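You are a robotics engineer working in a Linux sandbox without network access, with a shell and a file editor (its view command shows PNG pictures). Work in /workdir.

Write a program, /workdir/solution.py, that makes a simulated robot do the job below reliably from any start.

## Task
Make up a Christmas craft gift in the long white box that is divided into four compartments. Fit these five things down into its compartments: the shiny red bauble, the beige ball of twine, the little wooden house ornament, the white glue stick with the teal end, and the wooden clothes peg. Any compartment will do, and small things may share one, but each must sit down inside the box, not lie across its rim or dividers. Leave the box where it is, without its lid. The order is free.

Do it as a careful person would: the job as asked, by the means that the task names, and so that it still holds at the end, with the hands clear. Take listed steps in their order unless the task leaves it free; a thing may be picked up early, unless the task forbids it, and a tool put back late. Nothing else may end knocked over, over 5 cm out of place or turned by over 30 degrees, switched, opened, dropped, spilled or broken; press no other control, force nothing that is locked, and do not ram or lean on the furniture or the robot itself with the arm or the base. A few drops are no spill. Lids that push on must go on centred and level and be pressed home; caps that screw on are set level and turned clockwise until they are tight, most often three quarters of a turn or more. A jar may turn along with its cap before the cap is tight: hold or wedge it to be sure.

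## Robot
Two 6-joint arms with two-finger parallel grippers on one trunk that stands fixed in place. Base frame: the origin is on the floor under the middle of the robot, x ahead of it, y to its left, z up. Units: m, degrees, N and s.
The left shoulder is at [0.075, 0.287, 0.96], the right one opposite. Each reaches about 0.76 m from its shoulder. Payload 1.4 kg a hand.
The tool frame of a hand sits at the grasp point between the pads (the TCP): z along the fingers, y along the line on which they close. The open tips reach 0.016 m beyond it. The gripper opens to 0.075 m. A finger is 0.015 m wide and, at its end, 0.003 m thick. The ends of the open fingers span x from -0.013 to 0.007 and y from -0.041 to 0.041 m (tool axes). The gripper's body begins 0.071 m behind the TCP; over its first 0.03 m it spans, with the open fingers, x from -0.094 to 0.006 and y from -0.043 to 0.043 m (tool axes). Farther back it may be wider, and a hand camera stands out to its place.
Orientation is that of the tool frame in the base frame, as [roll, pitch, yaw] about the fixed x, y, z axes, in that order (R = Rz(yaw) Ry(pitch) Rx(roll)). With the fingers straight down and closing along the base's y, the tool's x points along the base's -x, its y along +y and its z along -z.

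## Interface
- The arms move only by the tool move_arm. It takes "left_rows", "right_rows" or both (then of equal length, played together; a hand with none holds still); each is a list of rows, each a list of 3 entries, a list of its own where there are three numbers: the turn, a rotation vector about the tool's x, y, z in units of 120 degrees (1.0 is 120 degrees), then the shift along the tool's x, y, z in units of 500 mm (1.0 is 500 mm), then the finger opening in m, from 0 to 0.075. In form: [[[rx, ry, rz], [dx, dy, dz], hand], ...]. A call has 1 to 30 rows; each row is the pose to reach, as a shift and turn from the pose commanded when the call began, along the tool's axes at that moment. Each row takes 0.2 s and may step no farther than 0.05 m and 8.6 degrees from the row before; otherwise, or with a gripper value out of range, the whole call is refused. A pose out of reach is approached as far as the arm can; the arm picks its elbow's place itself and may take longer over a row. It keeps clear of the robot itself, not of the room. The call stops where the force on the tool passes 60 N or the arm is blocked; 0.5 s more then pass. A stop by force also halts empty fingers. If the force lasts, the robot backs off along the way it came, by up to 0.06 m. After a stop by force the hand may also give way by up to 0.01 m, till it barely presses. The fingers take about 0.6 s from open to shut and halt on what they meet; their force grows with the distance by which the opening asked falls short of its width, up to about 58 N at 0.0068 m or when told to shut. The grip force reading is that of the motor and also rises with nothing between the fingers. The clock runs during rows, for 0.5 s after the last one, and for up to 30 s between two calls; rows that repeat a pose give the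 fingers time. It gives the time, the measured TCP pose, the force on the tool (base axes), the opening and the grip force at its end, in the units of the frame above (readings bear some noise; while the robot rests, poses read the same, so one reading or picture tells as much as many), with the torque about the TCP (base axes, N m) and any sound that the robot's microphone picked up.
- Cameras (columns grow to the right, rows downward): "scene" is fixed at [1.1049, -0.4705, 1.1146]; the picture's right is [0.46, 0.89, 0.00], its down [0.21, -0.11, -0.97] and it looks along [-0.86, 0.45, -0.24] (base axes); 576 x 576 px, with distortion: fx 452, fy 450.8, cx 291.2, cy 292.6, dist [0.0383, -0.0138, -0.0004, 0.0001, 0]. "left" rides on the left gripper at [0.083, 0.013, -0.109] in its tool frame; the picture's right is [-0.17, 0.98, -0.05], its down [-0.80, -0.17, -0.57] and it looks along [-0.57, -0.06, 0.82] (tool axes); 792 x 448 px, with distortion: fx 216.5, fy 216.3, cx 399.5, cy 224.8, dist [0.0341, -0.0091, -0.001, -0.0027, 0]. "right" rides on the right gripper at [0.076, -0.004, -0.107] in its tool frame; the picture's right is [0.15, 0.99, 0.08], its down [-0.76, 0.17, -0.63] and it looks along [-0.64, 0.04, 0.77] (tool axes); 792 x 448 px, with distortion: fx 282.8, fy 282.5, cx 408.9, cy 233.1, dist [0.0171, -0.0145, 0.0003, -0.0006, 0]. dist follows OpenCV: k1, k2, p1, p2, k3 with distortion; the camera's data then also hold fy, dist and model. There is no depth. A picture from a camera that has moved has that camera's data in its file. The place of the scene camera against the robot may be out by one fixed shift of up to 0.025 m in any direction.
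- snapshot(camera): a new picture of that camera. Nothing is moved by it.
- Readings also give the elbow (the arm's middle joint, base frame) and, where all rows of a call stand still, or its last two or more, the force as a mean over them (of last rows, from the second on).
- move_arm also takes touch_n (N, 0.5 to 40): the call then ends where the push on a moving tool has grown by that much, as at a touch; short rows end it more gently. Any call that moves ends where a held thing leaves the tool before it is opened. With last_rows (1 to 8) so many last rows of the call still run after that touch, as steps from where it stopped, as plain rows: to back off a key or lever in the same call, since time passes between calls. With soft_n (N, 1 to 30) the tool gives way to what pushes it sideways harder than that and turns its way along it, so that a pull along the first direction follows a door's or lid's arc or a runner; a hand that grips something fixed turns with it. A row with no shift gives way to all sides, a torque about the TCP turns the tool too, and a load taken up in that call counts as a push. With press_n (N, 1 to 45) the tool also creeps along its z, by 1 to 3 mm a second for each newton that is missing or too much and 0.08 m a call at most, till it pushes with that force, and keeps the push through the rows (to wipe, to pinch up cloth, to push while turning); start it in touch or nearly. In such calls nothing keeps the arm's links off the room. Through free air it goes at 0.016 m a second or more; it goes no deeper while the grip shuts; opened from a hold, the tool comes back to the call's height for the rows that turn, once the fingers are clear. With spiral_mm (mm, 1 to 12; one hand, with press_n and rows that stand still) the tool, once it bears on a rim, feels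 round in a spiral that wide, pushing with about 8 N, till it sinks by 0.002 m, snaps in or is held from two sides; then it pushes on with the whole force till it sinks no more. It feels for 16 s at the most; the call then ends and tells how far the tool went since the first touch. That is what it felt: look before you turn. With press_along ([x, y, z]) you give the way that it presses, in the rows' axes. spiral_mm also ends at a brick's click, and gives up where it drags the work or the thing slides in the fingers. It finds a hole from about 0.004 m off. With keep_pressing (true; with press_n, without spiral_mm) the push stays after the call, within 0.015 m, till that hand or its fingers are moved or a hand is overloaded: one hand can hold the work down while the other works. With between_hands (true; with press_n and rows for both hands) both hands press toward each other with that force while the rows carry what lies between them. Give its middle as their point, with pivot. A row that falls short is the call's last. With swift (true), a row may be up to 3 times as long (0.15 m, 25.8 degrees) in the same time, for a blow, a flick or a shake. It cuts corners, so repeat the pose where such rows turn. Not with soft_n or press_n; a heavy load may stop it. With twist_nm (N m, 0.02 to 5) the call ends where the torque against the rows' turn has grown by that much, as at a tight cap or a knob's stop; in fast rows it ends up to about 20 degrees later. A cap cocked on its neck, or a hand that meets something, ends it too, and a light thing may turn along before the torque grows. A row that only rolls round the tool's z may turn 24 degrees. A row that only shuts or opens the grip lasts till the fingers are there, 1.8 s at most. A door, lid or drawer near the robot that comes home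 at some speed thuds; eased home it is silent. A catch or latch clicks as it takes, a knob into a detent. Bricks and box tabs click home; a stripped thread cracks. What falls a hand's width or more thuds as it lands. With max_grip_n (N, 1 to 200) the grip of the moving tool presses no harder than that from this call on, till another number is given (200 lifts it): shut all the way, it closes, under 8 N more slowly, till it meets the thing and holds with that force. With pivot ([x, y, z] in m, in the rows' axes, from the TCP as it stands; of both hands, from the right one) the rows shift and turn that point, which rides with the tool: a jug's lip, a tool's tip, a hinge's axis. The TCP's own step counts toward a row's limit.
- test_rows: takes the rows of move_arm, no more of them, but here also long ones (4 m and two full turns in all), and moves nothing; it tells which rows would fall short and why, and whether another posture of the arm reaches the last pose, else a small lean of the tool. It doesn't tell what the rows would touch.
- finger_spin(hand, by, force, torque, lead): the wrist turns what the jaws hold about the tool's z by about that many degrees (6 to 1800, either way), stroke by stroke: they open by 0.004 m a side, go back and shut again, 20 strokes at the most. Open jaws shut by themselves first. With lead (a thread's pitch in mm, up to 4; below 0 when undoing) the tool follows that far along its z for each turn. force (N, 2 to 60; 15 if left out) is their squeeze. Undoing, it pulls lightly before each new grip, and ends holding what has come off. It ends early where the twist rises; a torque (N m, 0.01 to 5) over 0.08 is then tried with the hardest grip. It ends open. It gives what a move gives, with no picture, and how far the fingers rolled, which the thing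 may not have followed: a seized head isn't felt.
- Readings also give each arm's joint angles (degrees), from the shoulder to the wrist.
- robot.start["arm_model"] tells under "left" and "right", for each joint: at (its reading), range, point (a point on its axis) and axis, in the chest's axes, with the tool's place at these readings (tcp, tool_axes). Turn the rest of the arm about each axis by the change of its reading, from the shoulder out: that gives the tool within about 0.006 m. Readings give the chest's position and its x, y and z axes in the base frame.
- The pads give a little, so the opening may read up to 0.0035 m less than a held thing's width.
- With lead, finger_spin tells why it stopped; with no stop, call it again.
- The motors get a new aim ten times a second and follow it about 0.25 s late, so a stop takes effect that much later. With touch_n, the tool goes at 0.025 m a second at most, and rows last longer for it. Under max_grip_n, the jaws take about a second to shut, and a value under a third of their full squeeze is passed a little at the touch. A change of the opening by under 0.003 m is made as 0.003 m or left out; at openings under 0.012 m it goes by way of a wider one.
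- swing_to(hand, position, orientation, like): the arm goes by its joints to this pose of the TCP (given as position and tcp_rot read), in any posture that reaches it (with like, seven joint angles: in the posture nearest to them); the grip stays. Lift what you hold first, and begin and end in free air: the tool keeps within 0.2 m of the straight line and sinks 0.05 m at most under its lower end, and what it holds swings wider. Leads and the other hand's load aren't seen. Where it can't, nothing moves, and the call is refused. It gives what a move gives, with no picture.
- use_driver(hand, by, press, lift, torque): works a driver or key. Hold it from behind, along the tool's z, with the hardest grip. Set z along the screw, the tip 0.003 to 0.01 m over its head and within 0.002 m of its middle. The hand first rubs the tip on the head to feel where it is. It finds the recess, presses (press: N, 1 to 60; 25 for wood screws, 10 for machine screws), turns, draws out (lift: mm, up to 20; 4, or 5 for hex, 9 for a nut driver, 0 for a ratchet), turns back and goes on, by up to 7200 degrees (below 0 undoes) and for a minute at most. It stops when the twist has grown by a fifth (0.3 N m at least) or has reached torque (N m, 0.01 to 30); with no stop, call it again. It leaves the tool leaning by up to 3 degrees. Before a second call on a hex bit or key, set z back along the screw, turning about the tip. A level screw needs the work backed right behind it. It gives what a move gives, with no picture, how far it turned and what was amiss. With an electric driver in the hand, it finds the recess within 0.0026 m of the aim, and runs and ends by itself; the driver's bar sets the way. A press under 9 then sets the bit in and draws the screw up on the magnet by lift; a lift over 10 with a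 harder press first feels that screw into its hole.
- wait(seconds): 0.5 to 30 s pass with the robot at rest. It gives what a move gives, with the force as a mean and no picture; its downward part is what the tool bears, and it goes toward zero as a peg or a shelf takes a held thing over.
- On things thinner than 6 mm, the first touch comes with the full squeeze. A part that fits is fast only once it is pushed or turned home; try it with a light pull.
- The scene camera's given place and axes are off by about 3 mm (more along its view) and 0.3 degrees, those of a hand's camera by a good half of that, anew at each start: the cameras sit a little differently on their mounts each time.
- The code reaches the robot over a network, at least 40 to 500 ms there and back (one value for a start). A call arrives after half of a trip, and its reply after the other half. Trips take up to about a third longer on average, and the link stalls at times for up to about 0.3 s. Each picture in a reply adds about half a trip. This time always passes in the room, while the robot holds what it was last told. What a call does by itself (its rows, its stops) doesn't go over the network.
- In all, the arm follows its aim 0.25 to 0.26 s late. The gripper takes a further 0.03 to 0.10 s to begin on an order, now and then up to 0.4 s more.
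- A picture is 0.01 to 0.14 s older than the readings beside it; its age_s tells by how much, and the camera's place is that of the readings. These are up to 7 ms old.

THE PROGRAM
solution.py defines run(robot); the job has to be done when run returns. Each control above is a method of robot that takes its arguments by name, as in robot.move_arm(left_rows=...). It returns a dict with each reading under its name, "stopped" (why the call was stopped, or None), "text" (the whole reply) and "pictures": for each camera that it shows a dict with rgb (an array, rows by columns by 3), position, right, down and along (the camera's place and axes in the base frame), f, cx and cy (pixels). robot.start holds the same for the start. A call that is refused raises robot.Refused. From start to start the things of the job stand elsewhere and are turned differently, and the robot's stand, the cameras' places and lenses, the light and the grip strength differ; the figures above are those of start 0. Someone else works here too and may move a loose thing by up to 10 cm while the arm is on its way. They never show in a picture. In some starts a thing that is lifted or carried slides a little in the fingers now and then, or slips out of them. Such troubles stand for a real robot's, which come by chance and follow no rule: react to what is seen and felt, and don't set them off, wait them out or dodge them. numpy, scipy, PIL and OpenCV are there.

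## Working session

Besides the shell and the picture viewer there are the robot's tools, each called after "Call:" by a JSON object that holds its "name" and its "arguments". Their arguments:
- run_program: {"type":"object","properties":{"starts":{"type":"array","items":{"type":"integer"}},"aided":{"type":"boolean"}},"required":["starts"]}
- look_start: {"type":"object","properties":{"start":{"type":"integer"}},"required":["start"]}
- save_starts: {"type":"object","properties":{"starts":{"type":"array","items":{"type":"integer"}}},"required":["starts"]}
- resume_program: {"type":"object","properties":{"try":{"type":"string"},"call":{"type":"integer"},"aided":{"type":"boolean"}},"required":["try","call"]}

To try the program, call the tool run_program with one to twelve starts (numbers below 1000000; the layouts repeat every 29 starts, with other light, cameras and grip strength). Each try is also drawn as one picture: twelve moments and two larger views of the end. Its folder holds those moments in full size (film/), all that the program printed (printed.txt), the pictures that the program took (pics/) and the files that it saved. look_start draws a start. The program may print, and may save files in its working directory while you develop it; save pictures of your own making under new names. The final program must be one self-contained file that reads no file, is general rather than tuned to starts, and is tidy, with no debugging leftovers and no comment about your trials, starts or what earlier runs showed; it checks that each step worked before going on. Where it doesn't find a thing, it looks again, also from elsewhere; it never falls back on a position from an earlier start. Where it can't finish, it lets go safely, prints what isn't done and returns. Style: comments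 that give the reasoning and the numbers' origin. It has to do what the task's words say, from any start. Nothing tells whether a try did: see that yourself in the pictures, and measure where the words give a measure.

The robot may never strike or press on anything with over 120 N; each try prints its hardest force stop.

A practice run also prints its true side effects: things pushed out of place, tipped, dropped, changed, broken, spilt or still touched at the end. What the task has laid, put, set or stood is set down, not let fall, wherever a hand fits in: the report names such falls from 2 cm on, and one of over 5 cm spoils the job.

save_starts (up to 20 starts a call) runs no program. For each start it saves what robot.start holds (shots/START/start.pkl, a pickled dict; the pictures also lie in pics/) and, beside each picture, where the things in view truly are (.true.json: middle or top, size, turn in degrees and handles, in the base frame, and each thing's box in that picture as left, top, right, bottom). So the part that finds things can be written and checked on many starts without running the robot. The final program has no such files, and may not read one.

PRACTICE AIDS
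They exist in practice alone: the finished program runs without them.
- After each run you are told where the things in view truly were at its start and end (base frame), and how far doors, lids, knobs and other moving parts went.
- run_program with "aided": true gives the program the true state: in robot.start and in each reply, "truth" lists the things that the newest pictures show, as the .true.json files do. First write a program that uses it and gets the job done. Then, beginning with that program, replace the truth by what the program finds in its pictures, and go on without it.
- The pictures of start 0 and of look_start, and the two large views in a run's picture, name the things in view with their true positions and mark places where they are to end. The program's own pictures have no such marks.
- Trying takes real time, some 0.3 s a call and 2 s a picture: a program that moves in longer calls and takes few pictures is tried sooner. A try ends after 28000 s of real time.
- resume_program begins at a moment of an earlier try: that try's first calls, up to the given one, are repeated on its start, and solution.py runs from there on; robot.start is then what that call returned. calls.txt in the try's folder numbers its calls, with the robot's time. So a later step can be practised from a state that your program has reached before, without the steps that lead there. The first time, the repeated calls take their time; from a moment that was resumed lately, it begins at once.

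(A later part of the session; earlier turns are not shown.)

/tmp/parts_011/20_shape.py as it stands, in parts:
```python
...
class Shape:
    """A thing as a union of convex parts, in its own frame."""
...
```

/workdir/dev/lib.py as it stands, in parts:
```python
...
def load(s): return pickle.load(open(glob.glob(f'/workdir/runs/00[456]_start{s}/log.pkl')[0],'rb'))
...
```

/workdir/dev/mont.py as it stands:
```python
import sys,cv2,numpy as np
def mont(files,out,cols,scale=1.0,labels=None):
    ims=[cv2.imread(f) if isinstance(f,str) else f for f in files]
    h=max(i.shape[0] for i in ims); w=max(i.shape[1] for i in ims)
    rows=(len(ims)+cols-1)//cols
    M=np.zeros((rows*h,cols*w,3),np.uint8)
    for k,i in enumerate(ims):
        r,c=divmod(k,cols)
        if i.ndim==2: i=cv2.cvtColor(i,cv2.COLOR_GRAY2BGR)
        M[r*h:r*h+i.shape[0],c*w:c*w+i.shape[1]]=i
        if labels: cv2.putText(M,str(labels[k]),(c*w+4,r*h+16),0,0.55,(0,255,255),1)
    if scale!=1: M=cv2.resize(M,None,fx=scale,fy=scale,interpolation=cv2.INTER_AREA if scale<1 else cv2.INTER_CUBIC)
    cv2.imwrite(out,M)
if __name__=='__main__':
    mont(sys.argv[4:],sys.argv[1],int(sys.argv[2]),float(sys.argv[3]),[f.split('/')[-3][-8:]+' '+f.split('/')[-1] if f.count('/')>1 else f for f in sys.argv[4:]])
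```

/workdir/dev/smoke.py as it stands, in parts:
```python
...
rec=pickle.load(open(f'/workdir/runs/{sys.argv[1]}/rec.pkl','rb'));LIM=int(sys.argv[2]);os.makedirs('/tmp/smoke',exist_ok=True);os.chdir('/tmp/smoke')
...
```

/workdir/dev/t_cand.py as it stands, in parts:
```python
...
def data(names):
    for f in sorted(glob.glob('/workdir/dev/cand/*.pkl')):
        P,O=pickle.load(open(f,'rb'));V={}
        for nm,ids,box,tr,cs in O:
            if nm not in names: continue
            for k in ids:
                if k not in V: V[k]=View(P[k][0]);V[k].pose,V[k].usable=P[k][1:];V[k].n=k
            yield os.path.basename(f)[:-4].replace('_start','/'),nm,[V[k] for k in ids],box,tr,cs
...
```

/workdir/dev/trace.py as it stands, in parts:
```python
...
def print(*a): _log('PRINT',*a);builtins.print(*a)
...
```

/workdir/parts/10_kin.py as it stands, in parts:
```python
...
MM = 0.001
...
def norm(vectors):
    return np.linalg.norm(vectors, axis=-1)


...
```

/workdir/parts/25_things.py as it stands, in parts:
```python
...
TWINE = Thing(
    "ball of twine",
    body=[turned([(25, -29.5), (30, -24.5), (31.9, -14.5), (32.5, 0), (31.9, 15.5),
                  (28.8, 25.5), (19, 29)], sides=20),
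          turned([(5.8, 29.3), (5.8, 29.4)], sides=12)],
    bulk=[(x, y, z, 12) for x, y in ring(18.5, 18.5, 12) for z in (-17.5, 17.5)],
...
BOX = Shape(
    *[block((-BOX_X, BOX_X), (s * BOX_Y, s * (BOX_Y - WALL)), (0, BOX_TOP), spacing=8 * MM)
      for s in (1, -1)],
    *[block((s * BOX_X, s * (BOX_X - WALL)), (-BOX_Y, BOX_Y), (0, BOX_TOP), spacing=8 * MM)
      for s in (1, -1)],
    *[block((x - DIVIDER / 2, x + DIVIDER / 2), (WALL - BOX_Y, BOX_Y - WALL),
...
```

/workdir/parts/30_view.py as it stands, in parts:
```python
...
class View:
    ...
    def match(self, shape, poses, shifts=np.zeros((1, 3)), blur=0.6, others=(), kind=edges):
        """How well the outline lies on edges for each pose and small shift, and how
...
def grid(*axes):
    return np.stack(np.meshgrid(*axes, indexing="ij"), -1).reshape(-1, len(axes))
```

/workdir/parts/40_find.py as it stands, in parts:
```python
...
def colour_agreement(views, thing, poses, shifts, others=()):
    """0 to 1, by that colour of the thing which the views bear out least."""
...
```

```bash
cd /workdir; cat dev/mk_cand.py dev/t_cand.py dev/t_cand2.py dev/t_cand3.py; cat dev/replay.py; ls dev/cand; ls runs
```

```text
from replay import *
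import re
NAME={'red bauble':'bauble','ball of twine':'twine','wooden house':'house','glue stick':'glue','clothes peg':'peg'}
os.makedirs('/workdir/dev/cand',exist_ok=True)
for run in sys.argv[1:]:
  try:
    V,cal,R=views(run);OUT=[];ks=sorted(V)
    if 'truth' not in R.start: continue
    def truth_at(n):
        t={t['name']:t for t in R.start['truth']}
        for k in ks:
            if k<=n:t.update(V[k].truth)
        B=boxpose(t[LONG['box']])
        if B[:3,0]@V[n].box[:3,0]<0: B=B@pose(about(2,np.pi))
        o={}
        for nm in TH:
            T=V[n].box@inverse(B)@tpose2(t[LONG[nm]],nm,B[2,3]);o[nm]=shifted(T,UP*.004*(slot_at((inverse(V[n].box)@T)[:3,3]) is not None))
        return o
    jobs=[(nm,ks[:6],None) for nm in TH]
    jobs+=sorted({(NAME[m.group(1)],(int(m.group(2)),),3*CELL) for m in re.finditer(r'find ([a-z ]+) \[(\d+)\]',open(f'/workdir/runs/{run}/log.txt').read()) if int(m.group(2)) in V})
    cnt=Counter()
    for nm,ids,reach in jobs:
        cnt[nm]+=1
        if cnt[nm]>6: continue
        th=TH[nm];vs=[V[k] for k in ids];box=vs[-1].box;tr=truth_at(ids[-1])
        class C:
            def box(s): return box
        sc=Scene(C());oth=[(BOX,box)];cs=[]
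        if reach: sc.note(th,tr[nm])
        for b,(odds,poses) in enumerate(sc.candidates(th,vs,reach,oth)):
            cs+=[(b,refined(vs,th,w,oth)) for w in poses]
            if nm!='house' or b>=(4 if reach else 1): break
        cs.append((-1,refined(vs,th,tr[nm],oth)))
        OUT.append((nm,ids,box,tr,cs))
    pickle.dump(({k:(R.rec[k]['pictures'][v.hand],v.pose,v.usable) for k,v in V.items()},OUT),open(f'/workdir/dev/cand/{run}.pkl','wb'));print(run,len(OUT),flush=True)
  except Exception as e: print(run,repr(e),flush=True)
from lib import *
def data(names):
    for f in sorted(glob.glob('/workdir/dev/cand/*.pkl')):
        P,O=pickle.load(open(f,'rb'));V={}
        for nm,ids,box,tr,cs in O:
            if nm not in names: continue
            for k in ids:
                if k not in V: V[k]=View(P[k][0]);V[k].pose,V[k].usable=P[k][1:];V[k].n=k
            yield os.path.basename(f)[:-4].replace('_start','/'),nm,[V[k] for k in ids],box,tr,cs
def report(names,score,show=None):
    R={};ims=[]
    for run,nm,vs,box,tr,cs in data(names):
        th=TH[nm];oth=[(BOX,box)];S=np.array([(1 if b<=0 else .85)*score(vs,th,w,oth) for b,w in cs]);d=np.array([norm((w-tr[nm])[:2,3]) for b,w in cs]);found=np.array([b>=0 for b,w in cs])
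        lim=.035 if nm=='bauble' else .02
        t=S[d<lim].max(initial=0);tf=S[(d<lim)&found].max(initial=0);f=S[d>.035].max(initial=0);kind='S' if len(vs)>1 else 'B' if slot_at((inverse(box)@tr[nm])[:3,3]) is not None else 'C'
        R.setdefault((nm,kind),[]).append((t,tf,f))
        if show and show(t,tf,f):
            for w,col in (cs[np.argmax(S*(d<lim)+1e-6*~found)][1],(0,255,0)),(cs[np.argmax(S*(d>.035))][1],(0,0,255)):
                v=max(vs,key=lambda v:score([v],th,w,oth));im=draw(v,[(th.shape,w,col)],1,(v.project(w[None,:3,3])[0],80));cv2.putText(im,f'{run} {v.n}{kind} {t if col[1] else f:.2f}',(2,12),0,.4,(255,255,0));ims.append(im)
    for k,v in sorted(R.items()):
        v=np.array(v);print(k,len(v),'true',np.sort(v[:,0])[:6],'med %.2f'%np.median(v[:,0]),'found',np.sort(v[:,1])[:4],'false',np.sort(v[:,2])[::-1][:6])
    if ims: mont(ims[:60],'/tmp/m.png',10)
if __name__=='__main__':
    report(sys.argv[1].split(','),likeness,lambda t,tf,f:tf<float(sys.argv[2]) or f>float(sys.argv[3]))
from t_cand import *
LOOP=Shape(HOUSE.shape.parts[-1]);OUT=[]
sh=grid(*[np.arange(-2, 3) * MM] * 2, [0])
for run,nm,vs,box,tr,cs in data(['house']):
    oth=[(BOX,box)]+[(TH[k].body,tr[k]) for k in('glue','twine')]
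    for b,w in cs:
        B=balls_at(w,HOUSE.balls[:-len(HOUSE.loop)]);pen=min((s.distance(apply(inverse(T),B[:,:3]))-B[:,3]).min() for s,T in oth)
        F=[]
        for v in vs:
            c=colour_agreement([v],HOUSE,w[None],sh,oth)[0];f,s=v.match(HOUSE.body,w[None],sh,.8,oth);l,ls=v.match(LOOP,w[None],sh,1.5,oth,View.threads)
            F.append([c,f[0],s[0],l[0],ls[0],np.full(25,norm((w-v.pose)[:3,3])),np.full(25,abs(unit((inverse(w)@v.pose)[:3,3])[0]))])
        OUT.append((run,vs[0].n,len(vs),b,norm((w-tr[nm])[:2,3]),pen,np.array(F)))
pickle.dump(OUT,open('/tmp/hf.pkl','wb'))
from lib import *
D=pickle.load(open('/tmp/hf.pkl','rb'))
def rep(name,fn,pen=-.006):
    G={}
    for run,n,k,b,d,p,F in D:
        c,f,s,l,ls,dist,sq=F.transpose(1,0,2);near=ramp(dist[:,0],.65,.45)
        S=(near*(fn(f,s,l,ls,sq)*c).max(1)).sum()/(max((near*s.mean(1)).sum(),.3*k,.5)+.1*k)*(1 if b<=0 else .85)*(p>pen)
        G.setdefault((run,n,k>1),[]).append((S,d,b))
    for kind in True,False:
        v=np.array([(a[a[:,1]<.012,0].max(initial=0),a[(a[:,1]<.012)&(a[:,2]>=0),0].max(initial=0),a[a[:,1]>.035,0].max(initial=0)) for k,a in ((k,np.array(a)) for k,a in G.items()) if k[2]==kind and not(k[0] in('014/9','014/14') and 0<k[1]<229 and not kind and 0)])
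        t=v[v[:,0]>.05]
        print(name,'SC'[not kind],len(t),'true',np.sort(t[:,0])[:6],'med %.2f'%np.median(t[:,0]),'false',np.sort(v[:,2])[::-1][:6])
if __name__=='__main__':
  T=[F[np.argmax(F[:,2].mean(1))] for run,n,k,b,d,p,F in D if b==-1]
  print(np.array(sorted([(x[6,0],x[5,0],x[3].max()/(x[4].mean()+.01)) for x in T if x[4].mean()>.5])).T)
  print(np.sort([p for run,n,k,b,d,p,F in D if b==-1])[:8]/MM)
  rep('old',lambda f,s,l,ls,sq:f/.36,-1);rep('pen',lambda f,s,l,ls,sq:f/.36)
  for a in .3,.5:
    for top in .12,.18: rep(f'loop{a} {top}',lambda f,s,l,ls,sq:f/.36*(a+(1-a)*ramp((l.max(1,keepdims=True)+.1*top)/(ls+.15),0.02,top)))
from lib import *
class Done(Exception): pass
class Fake:
    def __init__(s,run): s.rec=pickle.load(open(glob.glob(f'/workdir/runs/{run}/rec.pkl')[-1],'rb'));s.start=s.rec[0];s.n=0
    def move_arm(s,**k): s.n+=1;return s.rec[s.n]
    def snapshot(s,**k): s.n+=1;return s.rec[s.n]
def views(run,upto=10**9):
    """calibrated views of a run: dict call->view, and the calibration"""
    R=Fake(run);cal=Calibration(R.start);sc=Scene(cal);A={h:Arm(R,h,cal) for h in SIDE};V={};own=[]
    for n,r in enumerate(R.rec[1:upto+1],1):
        if 'left_position' in r:
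            for a in A.values(): a.note(r)
            continue
        h=list(r['pictures'])[0];R.n=n-1;v=sc.look(A[h],fingers=len(V)<6);v.n=n;V[n]=v;v.truth={t['name']:t for t in r.get('truth',[])}
        if len(V)<=6:
            own.append(v)
            if len(own)==3: cal.find_box(own[::-1]);own=[]
        else: cal.sight_box(v)
        if len(V)==6:
            for w in V.values(): w.pose=cal.camera(w);w.box=cal.box()
        v.box=cal.box()
    return V,cal,R
def true_in(v,name,R):
    t={**{t['name']:t for t in R.start['truth']},**v.truth};B=boxpose(t[LONG['box']])
    if B[:3,0]@v.box[:3,0]<0: B=B@pose(about(2,np.pi))
    return v.box@inverse(B)@tpose2(t[LONG[name]],name,B[2,3])
011_start1.pkl
011_start2.pkl
012_start11.pkl
012_start15.pkl
012_start18.pkl
012_start3.pkl
012_start4.pkl
012_start6.pkl
012_start7.pkl
014_start12.pkl
014_start14.pkl
014_start9.pkl
003_start0
004_start0
004_start1
005_start10
005_start11
005_start12
005_start13
005_start2
005_start3
005_start4
005_start5
005_start6
005_start7
005_start8
005_start9
006_start3
007_start0
008_start0
008_start1
008_start3
009_start0
010_start1
010_start2
010_start3
010_start4
011_start1
011_start11
011_start2
011_start3
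011_start4
011_start5
011_start6
011_start7
012_start11
012_start13
012_start15
012_start18
012_start25
012_start3
012_start4
012_start5
012_start6
012_start7
013_start11
013_start7
014_start10
014_start12
014_start13
014_start14
014_start25
014_start5
014_start8
014_start9
```

```bash
cd /workdir; cat dev/lib.py; time python dev/t_cand.py twine .75 .5
```

```text
import os; os.environ["OMP_NUM_THREADS"]=os.environ["OPENBLAS_NUM_THREADS"]="1"
import sys,glob,pickle,time,os
sys.path.insert(0,'/workdir/dev')
for _f in sorted(glob.glob('/workdir/parts/*.py')): exec(compile(open(_f).read(),_f,'exec'))
from mont import mont
np.set_printoptions(precision=2,suppress=True,linewidth=200)
cv2.setNumThreads(1)
LONG={'box':'divided bauble box','twine':'ball of twine','house':'wooden house ornament','bauble':'boxed bauble','glue':'glue stick','peg':'clothes peg'}
def load(s): return pickle.load(open(glob.glob(f'/workdir/runs/00[456]_start{s}/log.pkl')[0],'rb'))
def readp(r,h): return pose(Rotation.from_euler('xyz',r[h+'_tcp_rot'],degrees=True).as_matrix(),r[h+'_position'])
def boxpose(t): return pose(about(2,t['yaw']*DEG),t['centre'][:2]+[(t['foot_top_z'][0]+t['centre'][2]-0.033)/2])
def draw(view,items,scale=1,crop=None,mask=False):
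    im=view.rgb[...,::-1].copy()
    if mask: im[view.usable==0]//=2
    o=np.zeros(2)
    if crop is not None:
        c,r=crop; o=np.round(np.array(c)-r); im=cv2.warpAffine(im,np.float32([[1,0,-o[0]],[0,1,-o[1]]]),(2*r,2*r))
    im=cv2.resize(im,None,fx=scale,fy=scale,interpolation=cv2.INTER_CUBIC)
    for sh,T,col in items:
        _,P,px,st=view.outline(sh,T[None])
        for p,s,z in zip(px,st,P[:,2]):
            if z<0.02: continue
            a=((p-s*.25-o+.5)*scale-.5)*16; b=((p+s*.25-o+.5)*scale-.5)*16
            if abs(a).max()<1e6: cv2.line(im,tuple(int(x) for x in a),tuple(int(x) for x in b),col,1,cv2.LINE_AA,4)
    return im
def cview(s,i,d,_c={}):
    if not _c:_c['c']=pickle.load(open('/workdir/dev/cams.pkl','rb'));_c['b']=pickle.load(open('/workdir/dev/boxfit.pkl','rb'))
    v=View(d['log'][i]['pic']);v.pose=_c['c'][s][i];v.usable=_c['b'][s][i][4].copy();return v
def tru(d,i,n):
    for j in list(range(i,-1,-1)):
        for t in d['log'][j]['truth']:
            if t['name']==LONG[n]: return t
    return d['truth'][LONG[n]]
TH=dict(bauble=BAUBLE,twine=TWINE,glue=GLUE,house=HOUSE,peg=PEG)
def tpose2(t,n,z):
    T=pose(about(2,(t['yaw']+dict(glue=90,house=-30).get(n,0))*DEG),t['centre'][:2]+[z])
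    return T@pose(place=(dict(bauble=-0.023,house=-0.002).get(n,0),0,0))@TH[n].rests[0][0]
('twine', 'B') 10 true [0.84 0.84 1.04 1.06 1.11 1.15] med 1.13 found [0.78 0.84 1.04 1.06] false [0.49 0.48 0.46 0.44 0.41 0.39]
('twine', 'C') 30 true [0.13 0.18 0.44 0.46 0.46 0.5 ] med 0.80 found [0.13 0.18 0.44 0.46] false [0.39 0.38 0.38 0.36 0.35 0.35]
('twine', 'S') 12 true [0.47 0.7  0.77 0.79 0.85 0.9 ] med 0.91 found [0.47 0.7  0.77 0.79] false [0.4  0.38 0.38 0.37 0.36 0.35]
real	0m8.853s
user	0m8.021s
sys	0m0.665s
```

View /tmp/m.png

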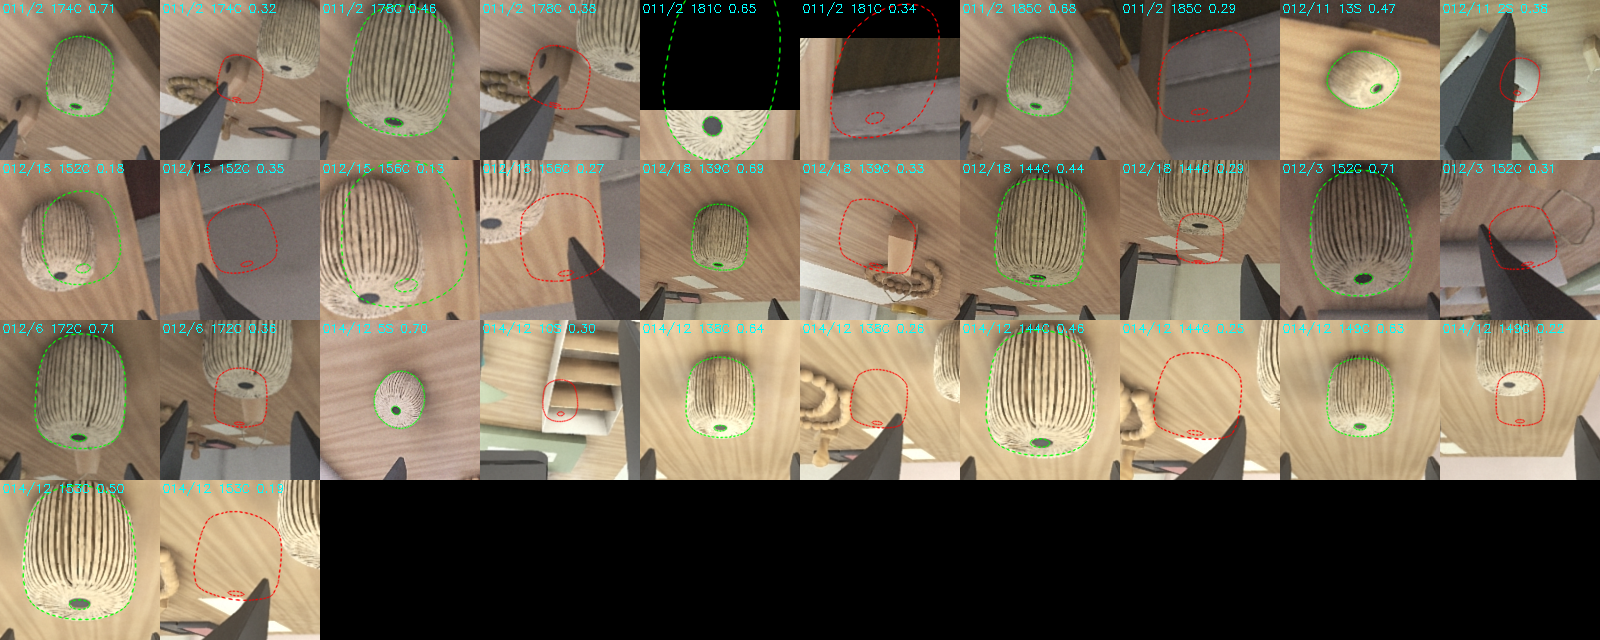

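```bash
cd /workdir/dev; cat > t_cand4.py <<'E'
from t_cand import *
HOLE=Shape(TWINE.shape.parts[-1])
sh=grid(*[np.arange(-2, 3) * MM] * 2, [0]);T=[];F=[]
for run,nm,vs,box,tr,cs in data(['twine']):
    oth=[(BOX,box)]
    for b,w in cs:
        d=norm((w-tr[nm])[:2,3])
        for v in vs:
            f,s=v.match(TWINE.body,w[None],sh,.8,oth);l,ls=v.match(HOLE,w[None],sh,.8,oth);c=colour_agreement([v],TWINE,w[None],sh,oth)[0]
            D=norm((w-v.pose)[:3,3])
            if ls.mean()>.8 and D<.55 and s.mean()>.3:
                if b==-1:T.append((l.max()/ls.mean(),f.max()/s.mean(),c.max(),D))
                elif d>.04:F.append((l.max()/ls.mean(),f.max()/s.mean(),c.max(),D))
T=np.array(T);F=np.array(F);print(len(T),len(F))
for p in 0,2,5,10,50,90,98,100: print(p,np.percentile(T,p,0),np.percentile(F,p,0))
for lo,hi in (0,.13),(.13,.18),(.18,.25),(.25,.35),(.35,.6): m=(T[:,3]>lo)&(T[:,3]<hi);print(lo,m.sum(),np.percentile(T[m],[10,50],0).ravel())
E
python t_cand4.py; cat /tmp/a.log; cd ..; python dev/t_cand.py house .6 .55
```

```text
82 389
0 [-0.02 -0.01  1.    0.17] [-0.2  -0.03  0.69  0.13]
2 [0.   0.01 1.   0.17] [-0.06  0.02  1.    0.19]
5 [0.01 0.01 1.   0.17] [-0.03  0.05  1.    0.21]
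10 [0.03 0.03 1.   0.18] [-0.    0.08  1.    0.23]
50 [0.7  0.31 1.   0.31] [0.07 0.14 1.   0.38]
90 [0.88 0.54 1.   0.44] [0.18 0.22 1.   0.51]
98 [0.9  0.59 1.   0.5 ] [0.33 0.26 1.   0.54]
100 [0.9  0.62 1.   0.52] [0.55 0.35 1.   0.55]
014_start12 23
('house', 'B') 9 true [0.9  0.99 1.02 1.09 1.1  1.1 ] med 1.10 found [0.9  0.99 1.01 1.09] false [0.92 0.86 0.83 0.8  0.77 0.73]
('house', 'C') 32 true [0. 0. 0. 0. 0. 0.] med 1.07 found [0. 0. 0. 0.] false [1.11 1.04 0.9  0.88 0.87 0.82]
('house', 'S') 12 true [0.27 0.36 0.47 0.48 0.65 0.72] med 0.79 found [0.   0.   0.44 0.48] false [0.84 0.78 0.77 0.74 0.67 0.66]Traceback (most recent call last):
  File "/workdir/dev/t_cand4.py", line 16, in <module>
    for lo,hi in (0,.13),(.13,.18),(.18,.25),(.25,.35),(.35,.6): m=(T[:,3]>lo)&(T[:,3]<hi);print(lo,m.sum(),np.percentile(T[m],[10,50],0).ravel())
                                                                                                            ~~~~~~~~~~~~~^^^^^^^^^^^^^^^^
    return _quantile_unchecked(
        a, q, axis, out, overwrite_input, method, keepdims, weights)
    return _ureduce(a,
                    func=_quantile_ureduce_func,
    ...<5 lines>...
                    overwrite_input=overwrite_input,
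                    method=method)
    r = func(a, **kwargs)
    result = _quantile(arr,
                       quantiles=q,
    ...<2 lines>...
                       out=out,
                       weights=wgt)
    slices_having_nans = np.isnan(arr[-1, ...])
                                  ~~~^^^^^^^^^
IndexError: index -1 is out of bounds for axis 0 with size 0
```

View /tmp/m.png

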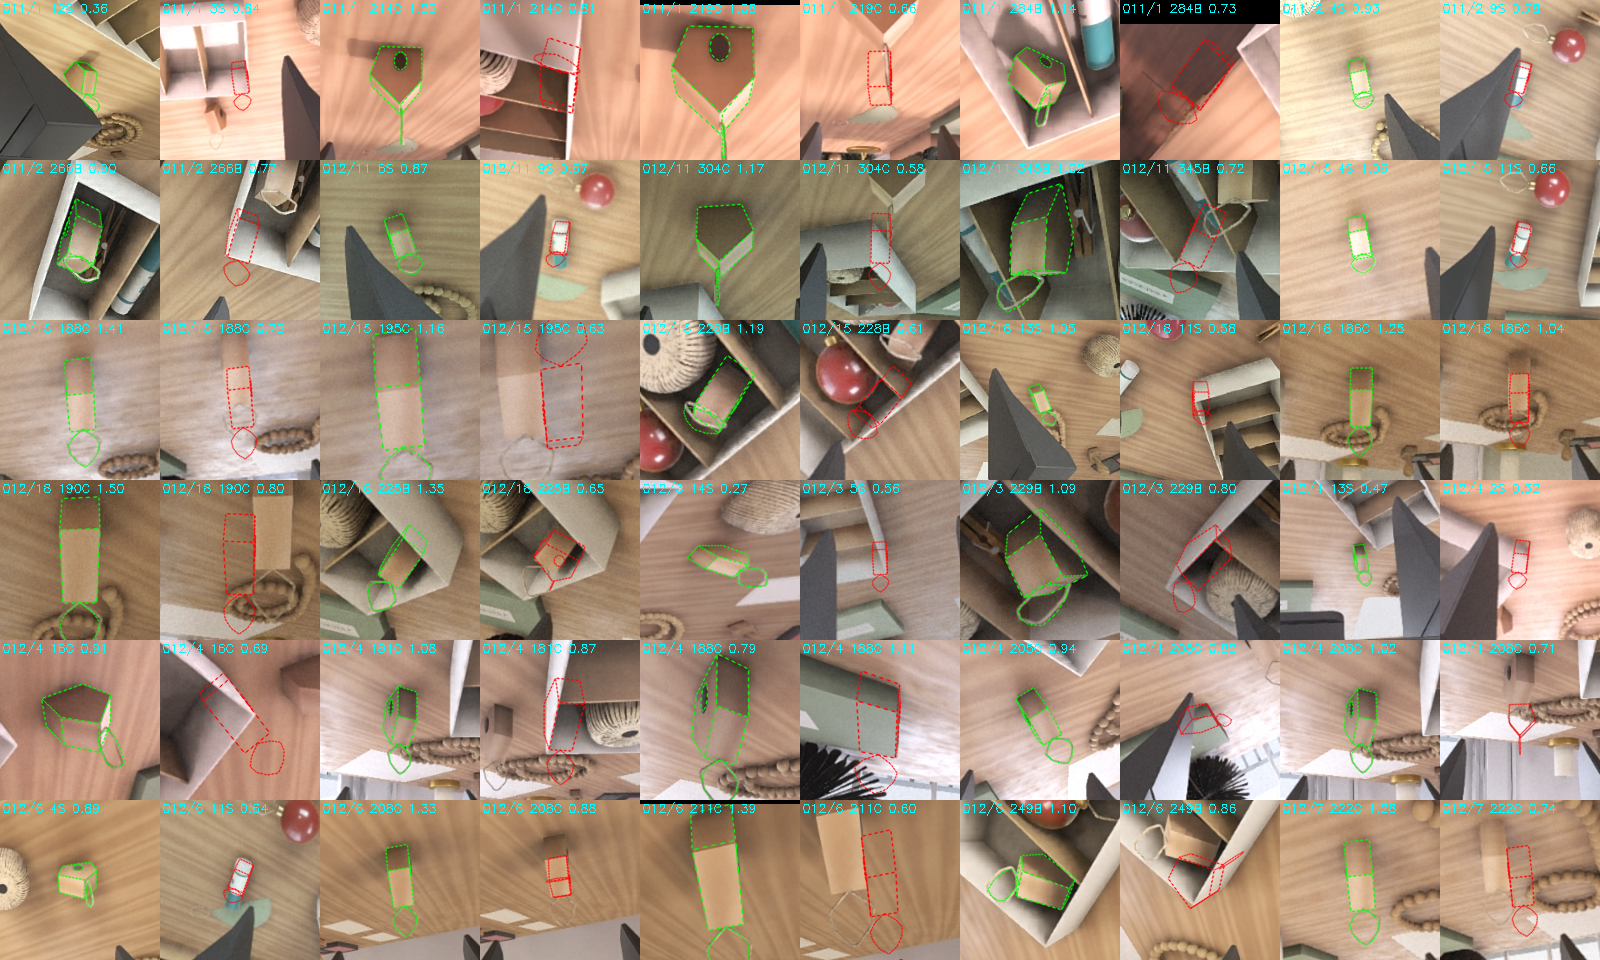

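```bash
cd /workdir; grep -E "find |PRINT|PLAN" runs/014_start25/log.txt | cut -c1-210; cat /tmp/a.log
```

```text
[13 23s]  find wooden house [6, 4, 2, 13, 11, 9] () -> 1.20 [-185.4  144.    28. ] rpy[   0.    0. -162.] 19s
[13 23s]  find ball of twine [6, 4, 2, 13, 11, 9] () -> 0.84 [-185.9  247.3   31.2] rpy[ 0. -0. 19.] 3s
[13 23s]  find red bauble [6, 4, 2, 13, 11, 9] () -> 1.03 [ -26.1 -273.4   24.9] rpy[  2. -10. -68.] 14s
[13 23s]  find glue stick [6, 4, 2, 13, 11, 9] () -> 1.18 [ 109.9 -268.3   11.6] rpy[-0.  0. 24.] 6s
[13 23s]  find clothes peg [6, 4, 2, 13, 11, 9] () -> 1.01 [-137.9 -188.7    4. ] rpy[  0.   0. -70.] 12s
[13 23s] PLAN 12.0 L0 risk 0.6 pick tilt  9 cant   0 lean   9 sk[ 0. -0.] grasp [-7.7  0.  15.8] place tilt  7 cant  -3 lean   6 spot [-96.2 -13.3  11.4] rpy[-3.  3. 90.] room 11 3
[13 23s] PLAN 12.0 R0 risk 3.1 pick tilt 26 cant  -3 lean  25 sk[-0.  0.] grasp [1.2 0.  7.4] place tilt 39 cant  18 lean  35 spot [-106.7    9.8   32.9] rpy[22. -9. 74.] room 4 -0
[13 23s] PLAN 12.0 R1 risk 2.3 pick tilt  2 cant  -1 lean  -2 sk[-0.  1.] grasp [-4.  -0.   6.1] place tilt 46 cant  16 lean  43 spot [-32.1  28.7  44.2] rpy[ 27.  32. -97.] room 4 0
[13 23s] PLAN 12.0 L2 risk 0.9 pick tilt 37 cant  -0 lean  37 sk[ 0. -0.] grasp [-4.9  0.   2.9] place tilt 37 cant  -4 lean  37 spot [33.5 -5.7 39.7] rpy[   1.   -4. -105.] room 2 2
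[13 23s] PLAN 12.0 R3 risk 4.4 pick tilt 58 cant   1 lean  58 sk[-25.  -1.] grasp [ 5.9 -0.4 24.7] place tilt 53 cant  -8 lean  52 spot [106.6 -26.6  40.2] rpy[   8.   -6. -114.] room 6 -0
[16 62s]  find clothes peg [16] (0.02,) -> 1.15 [-138.  -189.5    4. ] rpy[  0.   0. -71.] 0s
[16 62s]  find clothes peg [16] (0.02,) -> 1.15 [-138.  -189.5    4. ] rpy[  0.   0. -71.] 0s
[24 71s]  find clothes peg [24] (0.02,) -> 1.16 [-136.3 -192.7    4. ] rpy[  0.   0. -71.] 0s
[24 71s]  find clothes peg [16, 24] (0.02,) -> 1.14 [-136.8 -191.3    4. ] rpy[  0.   0. -71.] 0s
[49 105s]  find clothes peg [49] (0.042, 0.75) -> 1.06 [-100.5    0.8    8. ] rpy[ 0.  0. 88.] 0s
[49 105s] PLAN 9.6 R0 risk 2.5 pick tilt 19 cant   3 lean  19 sk[-0. -0.] grasp [-16.8   0.   14.9] place tilt 23 cant  -9 lean  21 spot [-94.2  -5.2  30.2] rpy[-12.  -2.  92.] room 7 -0
[49 105s] PLAN 9.6 R1 risk 2.0 pick tilt  4 cant  -1 lean  -4 sk[-0.  0.] grasp [-3.3 -0.   8.2] place tilt 42 cant  15 lean  40 spot [-32.1  22.4  42.3] rpy[ 27.  30. -97.] room 3 1
[49 105s] PLAN 9.6 L2 risk 0.8 pick tilt 35 cant  -0 lean  35 sk[ 0. -0.] grasp [-4.8  0.   3.2] place tilt 36 cant  -4 lean  35 spot [33.5 -5.1 35.9] rpy[   1.   -4. -104.] room 2 2
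[49 105s] PLAN 9.6 R3 risk 4.2 pick tilt 59 cant   0 lean  59 sk[-24.  -0.] grasp [ 4.2 -0.4 23.2] place tilt 54 cant  -0 lean  54 spot [104.3 -12.1  44. ] rpy[   0.   -5. -127.] room 8 2
[52 127s]  find glue stick [52] (0.02,) -> 1.22 [ 110.7 -267.6   11.5] rpy[ 0.  0. 24.] 0s
[52 127s]  find glue stick [52] (0.02,) -> 1.22 [ 110.7 -267.6   11.5] rpy[ 0.  0. 24.] 0s
[58 133s]  find glue stick [58] (0.02,) -> 1.19 [ 111.4 -267.1   11.5] rpy[-0.  0. 24.] 0s
[58 133s]  find glue stick [52, 58] (0.02,) -> 1.20 [ 111.4 -267.2   11.5] rpy[-0.  0. 24.] 0s
[87 168s]  find glue stick [87] (0.042, 0.75) -> 1.03 [-88.2  -6.5  17.7] rpy[ 0. -0. 84.] 0s
[87 168s] PLAN 4.2 R1 risk 2.0 pick tilt  4 cant  -1 lean  -4 sk[-0.  0.] grasp [-3.3  0.   8.2] place tilt 42 cant  15 lean  39 spot [-32.1  21.3  42.3] rpy[ 27.  30. -97.] room 3 1
[87 168s] PLAN 4.2 L2 risk 0.8 pick tilt 35 cant  -0 lean  35 sk[-0. -0.] grasp [-5.   0.   2.7] place tilt 35 cant  -3 lean  35 spot [33.5 -4.4 35.7] rpy[   1.   -3. -104.] room 2 2
[87 168s] PLAN 4.2 L0 risk 1.4 pick tilt 12 cant  -0 lean  12 sk[0. 0.] grasp [-3.8 -4.6  6.6] place tilt  8 cant   7 lean   3 spot [-116.4   10.9   36.5] rpy[ 8. -7. 89.] room 1 4
[89 183s]  find red bauble [89] (0.02,) -> 0.93 [ -21.4 -271.4   21.8] rpy[ -5. -13. -66.] 2s
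[89 183s]  find red bauble [89] (0.02,) -> 0.93 [ -21.4 -271.4   21.8] rpy[ -1. -15. -67.] 2s
[96 195s]  find red bauble [96] (0.02,) -> 0.84 [ -21.6 -270.7   21.9] rpy[ 10. -11. -66.] 2s
[96 195s]  find red bauble [89, 96] (0.02,) -> 0.91 [ -21.5 -270.9   21.8] rpy[ 17. -11. -66.] 4s
[125 237s]  find red bauble [125] (0.042, 0.75) -> 0.95 [-30.2  22.8  30.8] rpy[ 23.   6. -99.] 2s
[125 237s] PLAN 2.0 L2 risk 0.8 pick tilt 35 cant  -0 lean  35 sk[-0. -0.] grasp [-5.   0.   2.6] place tilt 36 cant  -3 lean  35 spot [33.5 -4.8 35.6] rpy[   1.   -3. -104.] room 2 2
[125 237s] PLAN 2.0 L0 risk 1.3 pick tilt 11 cant  -0 lean  11 sk[ 0. -0.] grasp [-4.2 -4.6  5.2] place tilt  6 cant   6 lean   3 spot [-116.6   11.5   35.7] rpy[ 8. -6. 90.] room 1 4
[128 255s]  find ball of twine [128] (0.02,) -> 0.57 [-187.2  250.6   29.3] rpy[ 0.  0. 22.] 0s
[128 255s]  find ball of twine [128] (0.02,) -> 0.58 [-187.5  250.8   29.1] rpy[ 0.  0. 20.] 0s
[132 259s]  find ball of twine [132] (0.02,) -> 0.40 [-187.5  250.8   29.1] rpy[ 0.  0. 20.] 0s
[132 259s] PRINT The ball of twine: it is not where it was.
[135 264s]  find ball of twine [135] (0.042, 0.75) -> 0.98 [-185.3  246.8   29.5] rpy[-0. -0. 20.] 0s
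[135 264s] PLAN 2.0 L2 risk 0.8 pick tilt 35 cant  -0 lean  35 sk[-0. -0.] grasp [-5.1  0.   2.4] place tilt 35 cant  -3 lean  35 spot [33.5 -7.5 35.8] rpy[   1.   -3. -104.] room 2 2
[135 264s] PLAN 2.0 L0 risk 1.3 pick tilt 11 cant  -0 lean  11 sk[ 0. -0.] grasp [-4.2 -4.6  5.2] place tilt  6 cant   6 lean   2 spot [-116.3   11.5   35.7] rpy[ 8. -6. 90.] room 2 4
[137 274s]  find ball of twine [137] (0.02,) -> 0.56 [-187.2  250.6   29.4] rpy[ 0.  0. 22.] 0s
[137 274s]  find ball of twine [137] (0.02,) -> 0.57 [-187.   250.3   29.5] rpy[ 0.  0. 20.] 0s
[142 278s]  find ball of twine [142] (0.02,) -> 0.37 [-187.   250.3   29.5] rpy[ 0.  0. 20.] 0s
[142 278s] PRINT The ball of twine: it is not where it was.
[145 283s]  find ball of twine [145] (0.042, 0.75) -> 1.16 [-185.9  246.4   29.8] rpy[-0. -0. 21.] 0s
[145 283s] PLAN 2.1 L2 risk 0.8 pick tilt 35 cant   0 lean  35 sk[ 0. -0.] grasp [-5.2  0.   2.1] place tilt 35 cant  -3 lean  35 spot [33.5 -7.3 36. ] rpy[   1.   -3. -101.] room 2 2
[145 283s] PLAN 2.1 L0 risk 1.3 pick tilt 11 cant  -0 lean  11 sk[ 0. -0.] grasp [-4.3 -4.6  5.1] place tilt  6 cant   6 lean   2 spot [-116.4   11.5   35.7] rpy[ 8. -6. 90.] room 2 4
[147 293s]  find ball of twine [147] (0.02,) -> 0.56 [-186.7  250.7   29.2] rpy[ 0. -0. 20.] 0s
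[147 293s]  find ball of twine [147] (0.02,) -> 0.57 [-186.6  250.5   29.3] rpy[ 0. -0. 20.] 0s
[154 299s]  find ball of twine [154] (0.02,) -> 0.48 [-186.6  250.5   29.3] rpy[ 0. -0. 20.] 0s
[154 299s] PRINT The ball of twine: it is not where it was.
[157 304s]  find ball of twine [157] (0.042, 0.75) -> 0.98 [-185.2  246.5   29.5] rpy[-0. -0. 21.] 0s
[157 304s] PLAN 2.1 L2 risk 0.8 pick tilt 35 cant  -0 lean  35 sk[-0. -0.] grasp [-5.2 -0.   2.1] place tilt 35 cant  -3 lean  35 spot [33.5 -7.3 36.1] rpy[   1.   -3. -101.] room 2 3
[157 304s] PLAN 2.1 L0 risk 1.3 pick tilt 11 cant  -0 lean  11 sk[ 0. -0.] grasp [-4.2 -4.6  5.2] place tilt  6 cant   6 lean   2 spot [-116.5   11.5   35.7] rpy[ 8. -6. 90.] room 1 4
[159 314s]  find ball of twine [159] (0.02,) -> 0.64 [-186.7  251.8   29.6] rpy[ 0.  0. 23.] 0s
[159 314s]  find ball of twine [159] (0.02,) -> 0.64 [-186.7  251.8   29.6] rpy[ 0.  0. 22.] 0s
[163 318s]  find ball of twine [163] (0.02,) -> 0.39 [-186.7  251.8   29.6] rpy[ 0.  0. 22.] 0s
[163 318s] PRINT The ball of twine: it is not where it was.
[166 323s]  find ball of twine [166] (0.042, 0.75) -> 1.14 [-185.9  246.8   30.1] rpy[-0. -0. 18.] 0s
[166 323s] PLAN 2.0 L2 risk 0.8 pick tilt 35 cant  -0 lean  35 sk[-0. -0.] grasp [-5.2  0.   2.1] place tilt 35 cant  -3 lean  35 spot [33.5 -6.7 36. ] rpy[   1.   -3. -104.] room 2 2
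[166 323s] PLAN 2.0 L0 risk 1.3 pick tilt 11 cant  -0 lean  11 sk[0. 0.] grasp [-4.3 -4.6  5.2] place tilt  6 cant   6 lean   2 spot [-116.5   11.5   35.7] rpy[ 8. -6. 90.] room 1 4
[168 332s]  find ball of twine [168] (0.02,) -> 0.64 [-188.1  252.1   28.5] rpy[ 0.  0. 17.] 0s
[168 332s]  find ball of twine [168] (0.02,) -> 0.65 [-188.   252.1   28.5] rpy[ 0.  0. 21.] 0s
[172 336s]  find ball of twine [172] (0.02,) -> 0.51 [-184.9  247.2   29.6] rpy[-0.  0. 21.] 0s
[172 336s]  find ball of twine [168, 172] (0.02,) -> 0.51 [-185.   247.3   29.5] rpy[-0.  0. 21.] 0s
[202 372s]  find ball of twine [202] (0.042, 0.75) -> 1.24 [33.2 -8.3 34.6] rpy[-0.  0. 17.] 0s
[202 372s] PLAN 1.3 L0 risk 1.3 pick tilt 12 cant  -0 lean  12 sk[0. 0.] grasp [-4.3 -4.6  5. ] place tilt  7 cant   6 lean   3 spot [-116.4   11.5   35.7] rpy[ 8. -6. 90.] room 2 4
[204 379s]  find wooden house [204] (0.02,) -> 0.99 [-186.8  144.8   27. ] rpy[  -0.    0. -162.] 0s
[204 379s]  find wooden house [204] (0.02,) -> 0.98 [-186.9  144.8   27. ] rpy[  -0.    0. -162.] 0s
[210 384s]  find wooden house [210] (0.02,) -> 0.94 [-186.3  144.8   26.9] rpy[   0.    0. -163.] 0s
[210 384s]  find wooden house [204, 210] (0.02,) -> 0.97 [-186.6  145.2   26.4] rpy[  -0.    0. -162.] 0s
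[247 424s]  find wooden house [247] (0.042, 0.75) -> 1.08 [-116.4   13.4   35. ] rpy[-0.  0. 90.] 0s
[248 428s] PRINT All five things sit in the box's compartments.
014_start12 23
014_start25 22
```

```bash
cd /workdir; pkill xargs; mkdir -p dev/v014; cp parts/* dev/v014/; cat dev/smoke.py; cat dev/build.sh; python - <<'E'
import pickle
R=pickle.load(open('/workdir/runs/014_start12/rec.pkl','rb'))
for n in (138,175,181):
    for k in range(n,n+12):
        if 'truth' in R[k]:
            print(k,[t for t in R[k]['truth'] if 'twine' in t['name'] or 'divided' in t['name']]);break
E
grep -nE "twine|in hand|PRINT" runs/014_start12/log.txt | sed -n 14,60p | cut -c1-170
```

```text
# runs solution.py against an echo robot whose pictures are the nearest recorded ones
import os; os.environ["OMP_NUM_THREADS"]=os.environ["OPENBLAS_NUM_THREADS"]="1"
import sys,pickle
rec=pickle.load(open(f'/workdir/runs/{sys.argv[1]}/rec.pkl','rb'));LIM=int(sys.argv[2]);os.makedirs('/tmp/smoke',exist_ok=True);os.chdir('/tmp/smoke')
exec(open('/workdir/solution.py').read())
class Echo:
    class Refused(Exception):pass
    start=rec[0];n=0;P={h:read_pose(rec[0],h) for h in SIDE};G={h:.075 for h in SIDE};pics=[r for r in rec[1:] if 'left_position' not in r];k=0
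    def move_arm(s,**k):
        h='left' if 'left_rows' in k else 'right';a,b,g=k[h+'_rows'][-1];s.P[h]=s.P[h]@twist(np.r_[np.array(b)*.5,np.array(a)*120*DEG]);s.G[h]=max(g,.012)
        return {'t':0,'stopped':None,h+'_position':list(s.P[h][:3,3]),h+'_tcp_rot':Rotation.from_matrix(s.P[h][:3,:3]).as_euler('xyz',degrees=True).tolist(),h+'_finger_gap':s.G[h],h+'_ft_force':0,h+'_grip_force':0}
    def snapshot(s,camera):
        s.n+=1
        if s.n>LIM: raise KeyError('end')
        return min([r for r in s.pics if camera in r['pictures']],key=lambda r:norm(r['pictures'][camera]['position']-apply(s.P[camera],np.array([[.08,0,-.108]]))[0]))
run(Echo())
#!/bin/bash
# dev/build.sh [extra files]: solution.py = parts + extras
cd /workdir; cat parts/*.py "$@" > solution.py; python -m py_compile solution.py && wc -l solution.py
138 [{'name': 'divided bauble box', 'centre': [0.555, -0.135, 0.799], 'size': [0.27, 0.13, 0.066], 'yaw': 3.0, 'tilt': 0, 'foot_top_z': [0.766, 0.832]}, {'name': 'ball of twine', 'centre': [0.472, 0.144, 0.796], 'size': [0.062, 0.062, 0.059], 'yaw': 47.0, 'tilt': 0, 'foot_top_z': [0.766, 0.825]}]
184 [{'name': 'divided bauble box', 'centre': [0.559, -0.136, 0.799], 'size': [0.27, 0.13, 0.066], 'yaw': 3.0, 'tilt': 0, 'foot_top_z': [0.766, 0.832]}, {'name': 'ball of twine', 'centre': [0.661, -0.131, 0.874], 'size': [0.062, 0.062, 0.059], 'yaw': -28.0, 'tilt': 2, 'foot_top_z': [0.843, 0.905]}]
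184 [{'name': 'divided bauble box', 'centre': [0.559, -0.136, 0.799], 'size': [0.27, 0.13, 0.066], 'yaw': 3.0, 'tilt': 0, 'foot_top_z': [0.766, 0.832]}, {'name': 'ball of twine', 'centre': [0.661, -0.131, 0.874], 'size': [0.062, 0.062, 0.059], 'yaw': -28.0, 'tilt': 2, 'foot_top_z': [0.843, 0.905]}]
264:[149 292s]  find ball of twine [149] (0.02,) -> 0.63 [-70.8 286.5  30.4] rpy[ 0.  0. -3.] 0s
265:[149 292s]  find ball of twine [149] (0.02,) -> 0.63 [-70.7 286.1  30.6] rpy[ 0. -0. -3.] 0s
273:[153 296s]  find ball of twine [153] (0.02,) -> 0.52 [-69.4 283.3  30.8] rpy[ 0. -0. -1.] 0s
274:[153 296s]  find ball of twine [149, 153] (0.02,) -> 0.58 [-70.4 281.3  31.6] rpy[ 0. -0.  4.] 0s
290:[165 306s]   in hand pic 165 0.85 seen 0.66 moved [ 2.8 -2.4 -6.8] [-0.6  1.1  0.6]
298:[171 315s]   in hand pic 171 0.95 seen 0.62 moved [-2.7  1.7  1.8] [ 0.6  0.5 -1.8]
317:[184 328s]   in hand pic 184 0.89 seen 0.62 moved [-0.2  0.3  0.3] [-0.4 -1.  -1. ]
338:[199 341s]   in hand pic 199 0.96 seen 0.62 moved [ 0.2  0.1 -0.4] [-0.9  0.7 -0.3]
351:[207 350s] PRINT The ball of twine: it did not go down into its compartment.
371:[223 368s]  find ball of twine [223] (0.042, 0.75) -> 0.94 [-70.7 288.7  31. ] rpy[ 0.  0. -8.] 0s
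377:[225 377s]  find ball of twine [225] (0.02,) -> 0.64 [-73.3 294.1  30.6] rpy[ 0. -0. -7.] 0s
378:[225 377s]  find ball of twine [225] (0.02,) -> 0.68 [-74.3 291.4  31.9] rpy[ 0. -0. -3.] 0s
387:[230 382s]  find ball of twine [230] (0.02,) -> 0.36 [-74.3 291.4  31.9] rpy[ 0. -0. -3.] 0s
388:[230 382s] PRINT The ball of twine: it is not where it was.
394:[233 386s]  find ball of twine [233] (0.042, 0.75) -> 0.97 [-72.1 289.1  31.3] rpy[ 0. -0. -2.] 0s
400:[235 394s]  find ball of twine [235] (0.02,) -> 0.62 [-74.8 288.8  32.5] rpy[ 0. -0. -1.] 0s
401:[235 394s]  find ball of twine [235] (0.02,) -> 0.63 [-74.9 288.6  32.7] rpy[ 0. -0. -2.] 0s
411:[241 400s]  find ball of twine [241] (0.02,) -> 0.38 [-74.9 288.6  32.7] rpy[ 0. -0. -2.] 0s
412:[241 400s] PRINT The ball of twine: it is not where it was.
417:[244 404s]  find ball of twine [244] (0.042, 0.75) -> 1.05 [-74.2 286.7  33.6] rpy[-0. -0. -3.] 0s
423:[246 412s]  find ball of twine [246] (0.02,) -> 0.54 [-72.9 294.1  30.2] rpy[ 0. -0. -5.] 0s
424:[246 412s]  find ball of twine [246] (0.02,) -> 0.57 [-73.2 294.5  30.1] rpy[ 0.  0. -5.] 0s
433:[251 418s]  find ball of twine [251] (0.02,) -> 0.42 [-73.2 294.5  30.1] rpy[ 0.  0. -5.] 0s
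434:[251 418s] PRINT The ball of twine: it is not where it was.
439:[254 423s]  find ball of twine [254] (0.042, 0.75) -> 0.98 [-72.6 288.1  31.8] rpy[-0. -0. -1.] 0s
445:[256 433s]  find ball of twine [256] (0.02,) -> 0.63 [-71.1 294.5  29.6] rpy[ 0. -0.  0.] 0s
446:[256 433s]  find ball of twine [256] (0.02,) -> 0.60 [-70.6 295.3  29.1] rpy[ 0. -0.  2.] 0s
455:[261 438s]  find ball of twine [261] (0.02,) -> 0.34 [-70.6 295.3  29.1] rpy[ 0. -0.  2.] 0s
456:[261 438s] PRINT The ball of twine: it is not where it was.
461:[264 442s]  find ball of twine [264] (0.042, 0.75) -> 0.96 [-72.9 288.7  32. ] rpy[ 0. -0. -3.] 0s
491:[281 469s]   in hand pic 281 1.25 seen 0.52 moved [-2.5 -0.5 -1.3] [-0.3  0.9 -0.4]
498:[286 478s]   in hand pic 286 1.24 seen 0.52 moved [ 0.3  0.1 -0.6] [ 0.4 -0.4 -0.2]
520:[301 500s] PRINT Not done: the ball of twine is not in the box.
```

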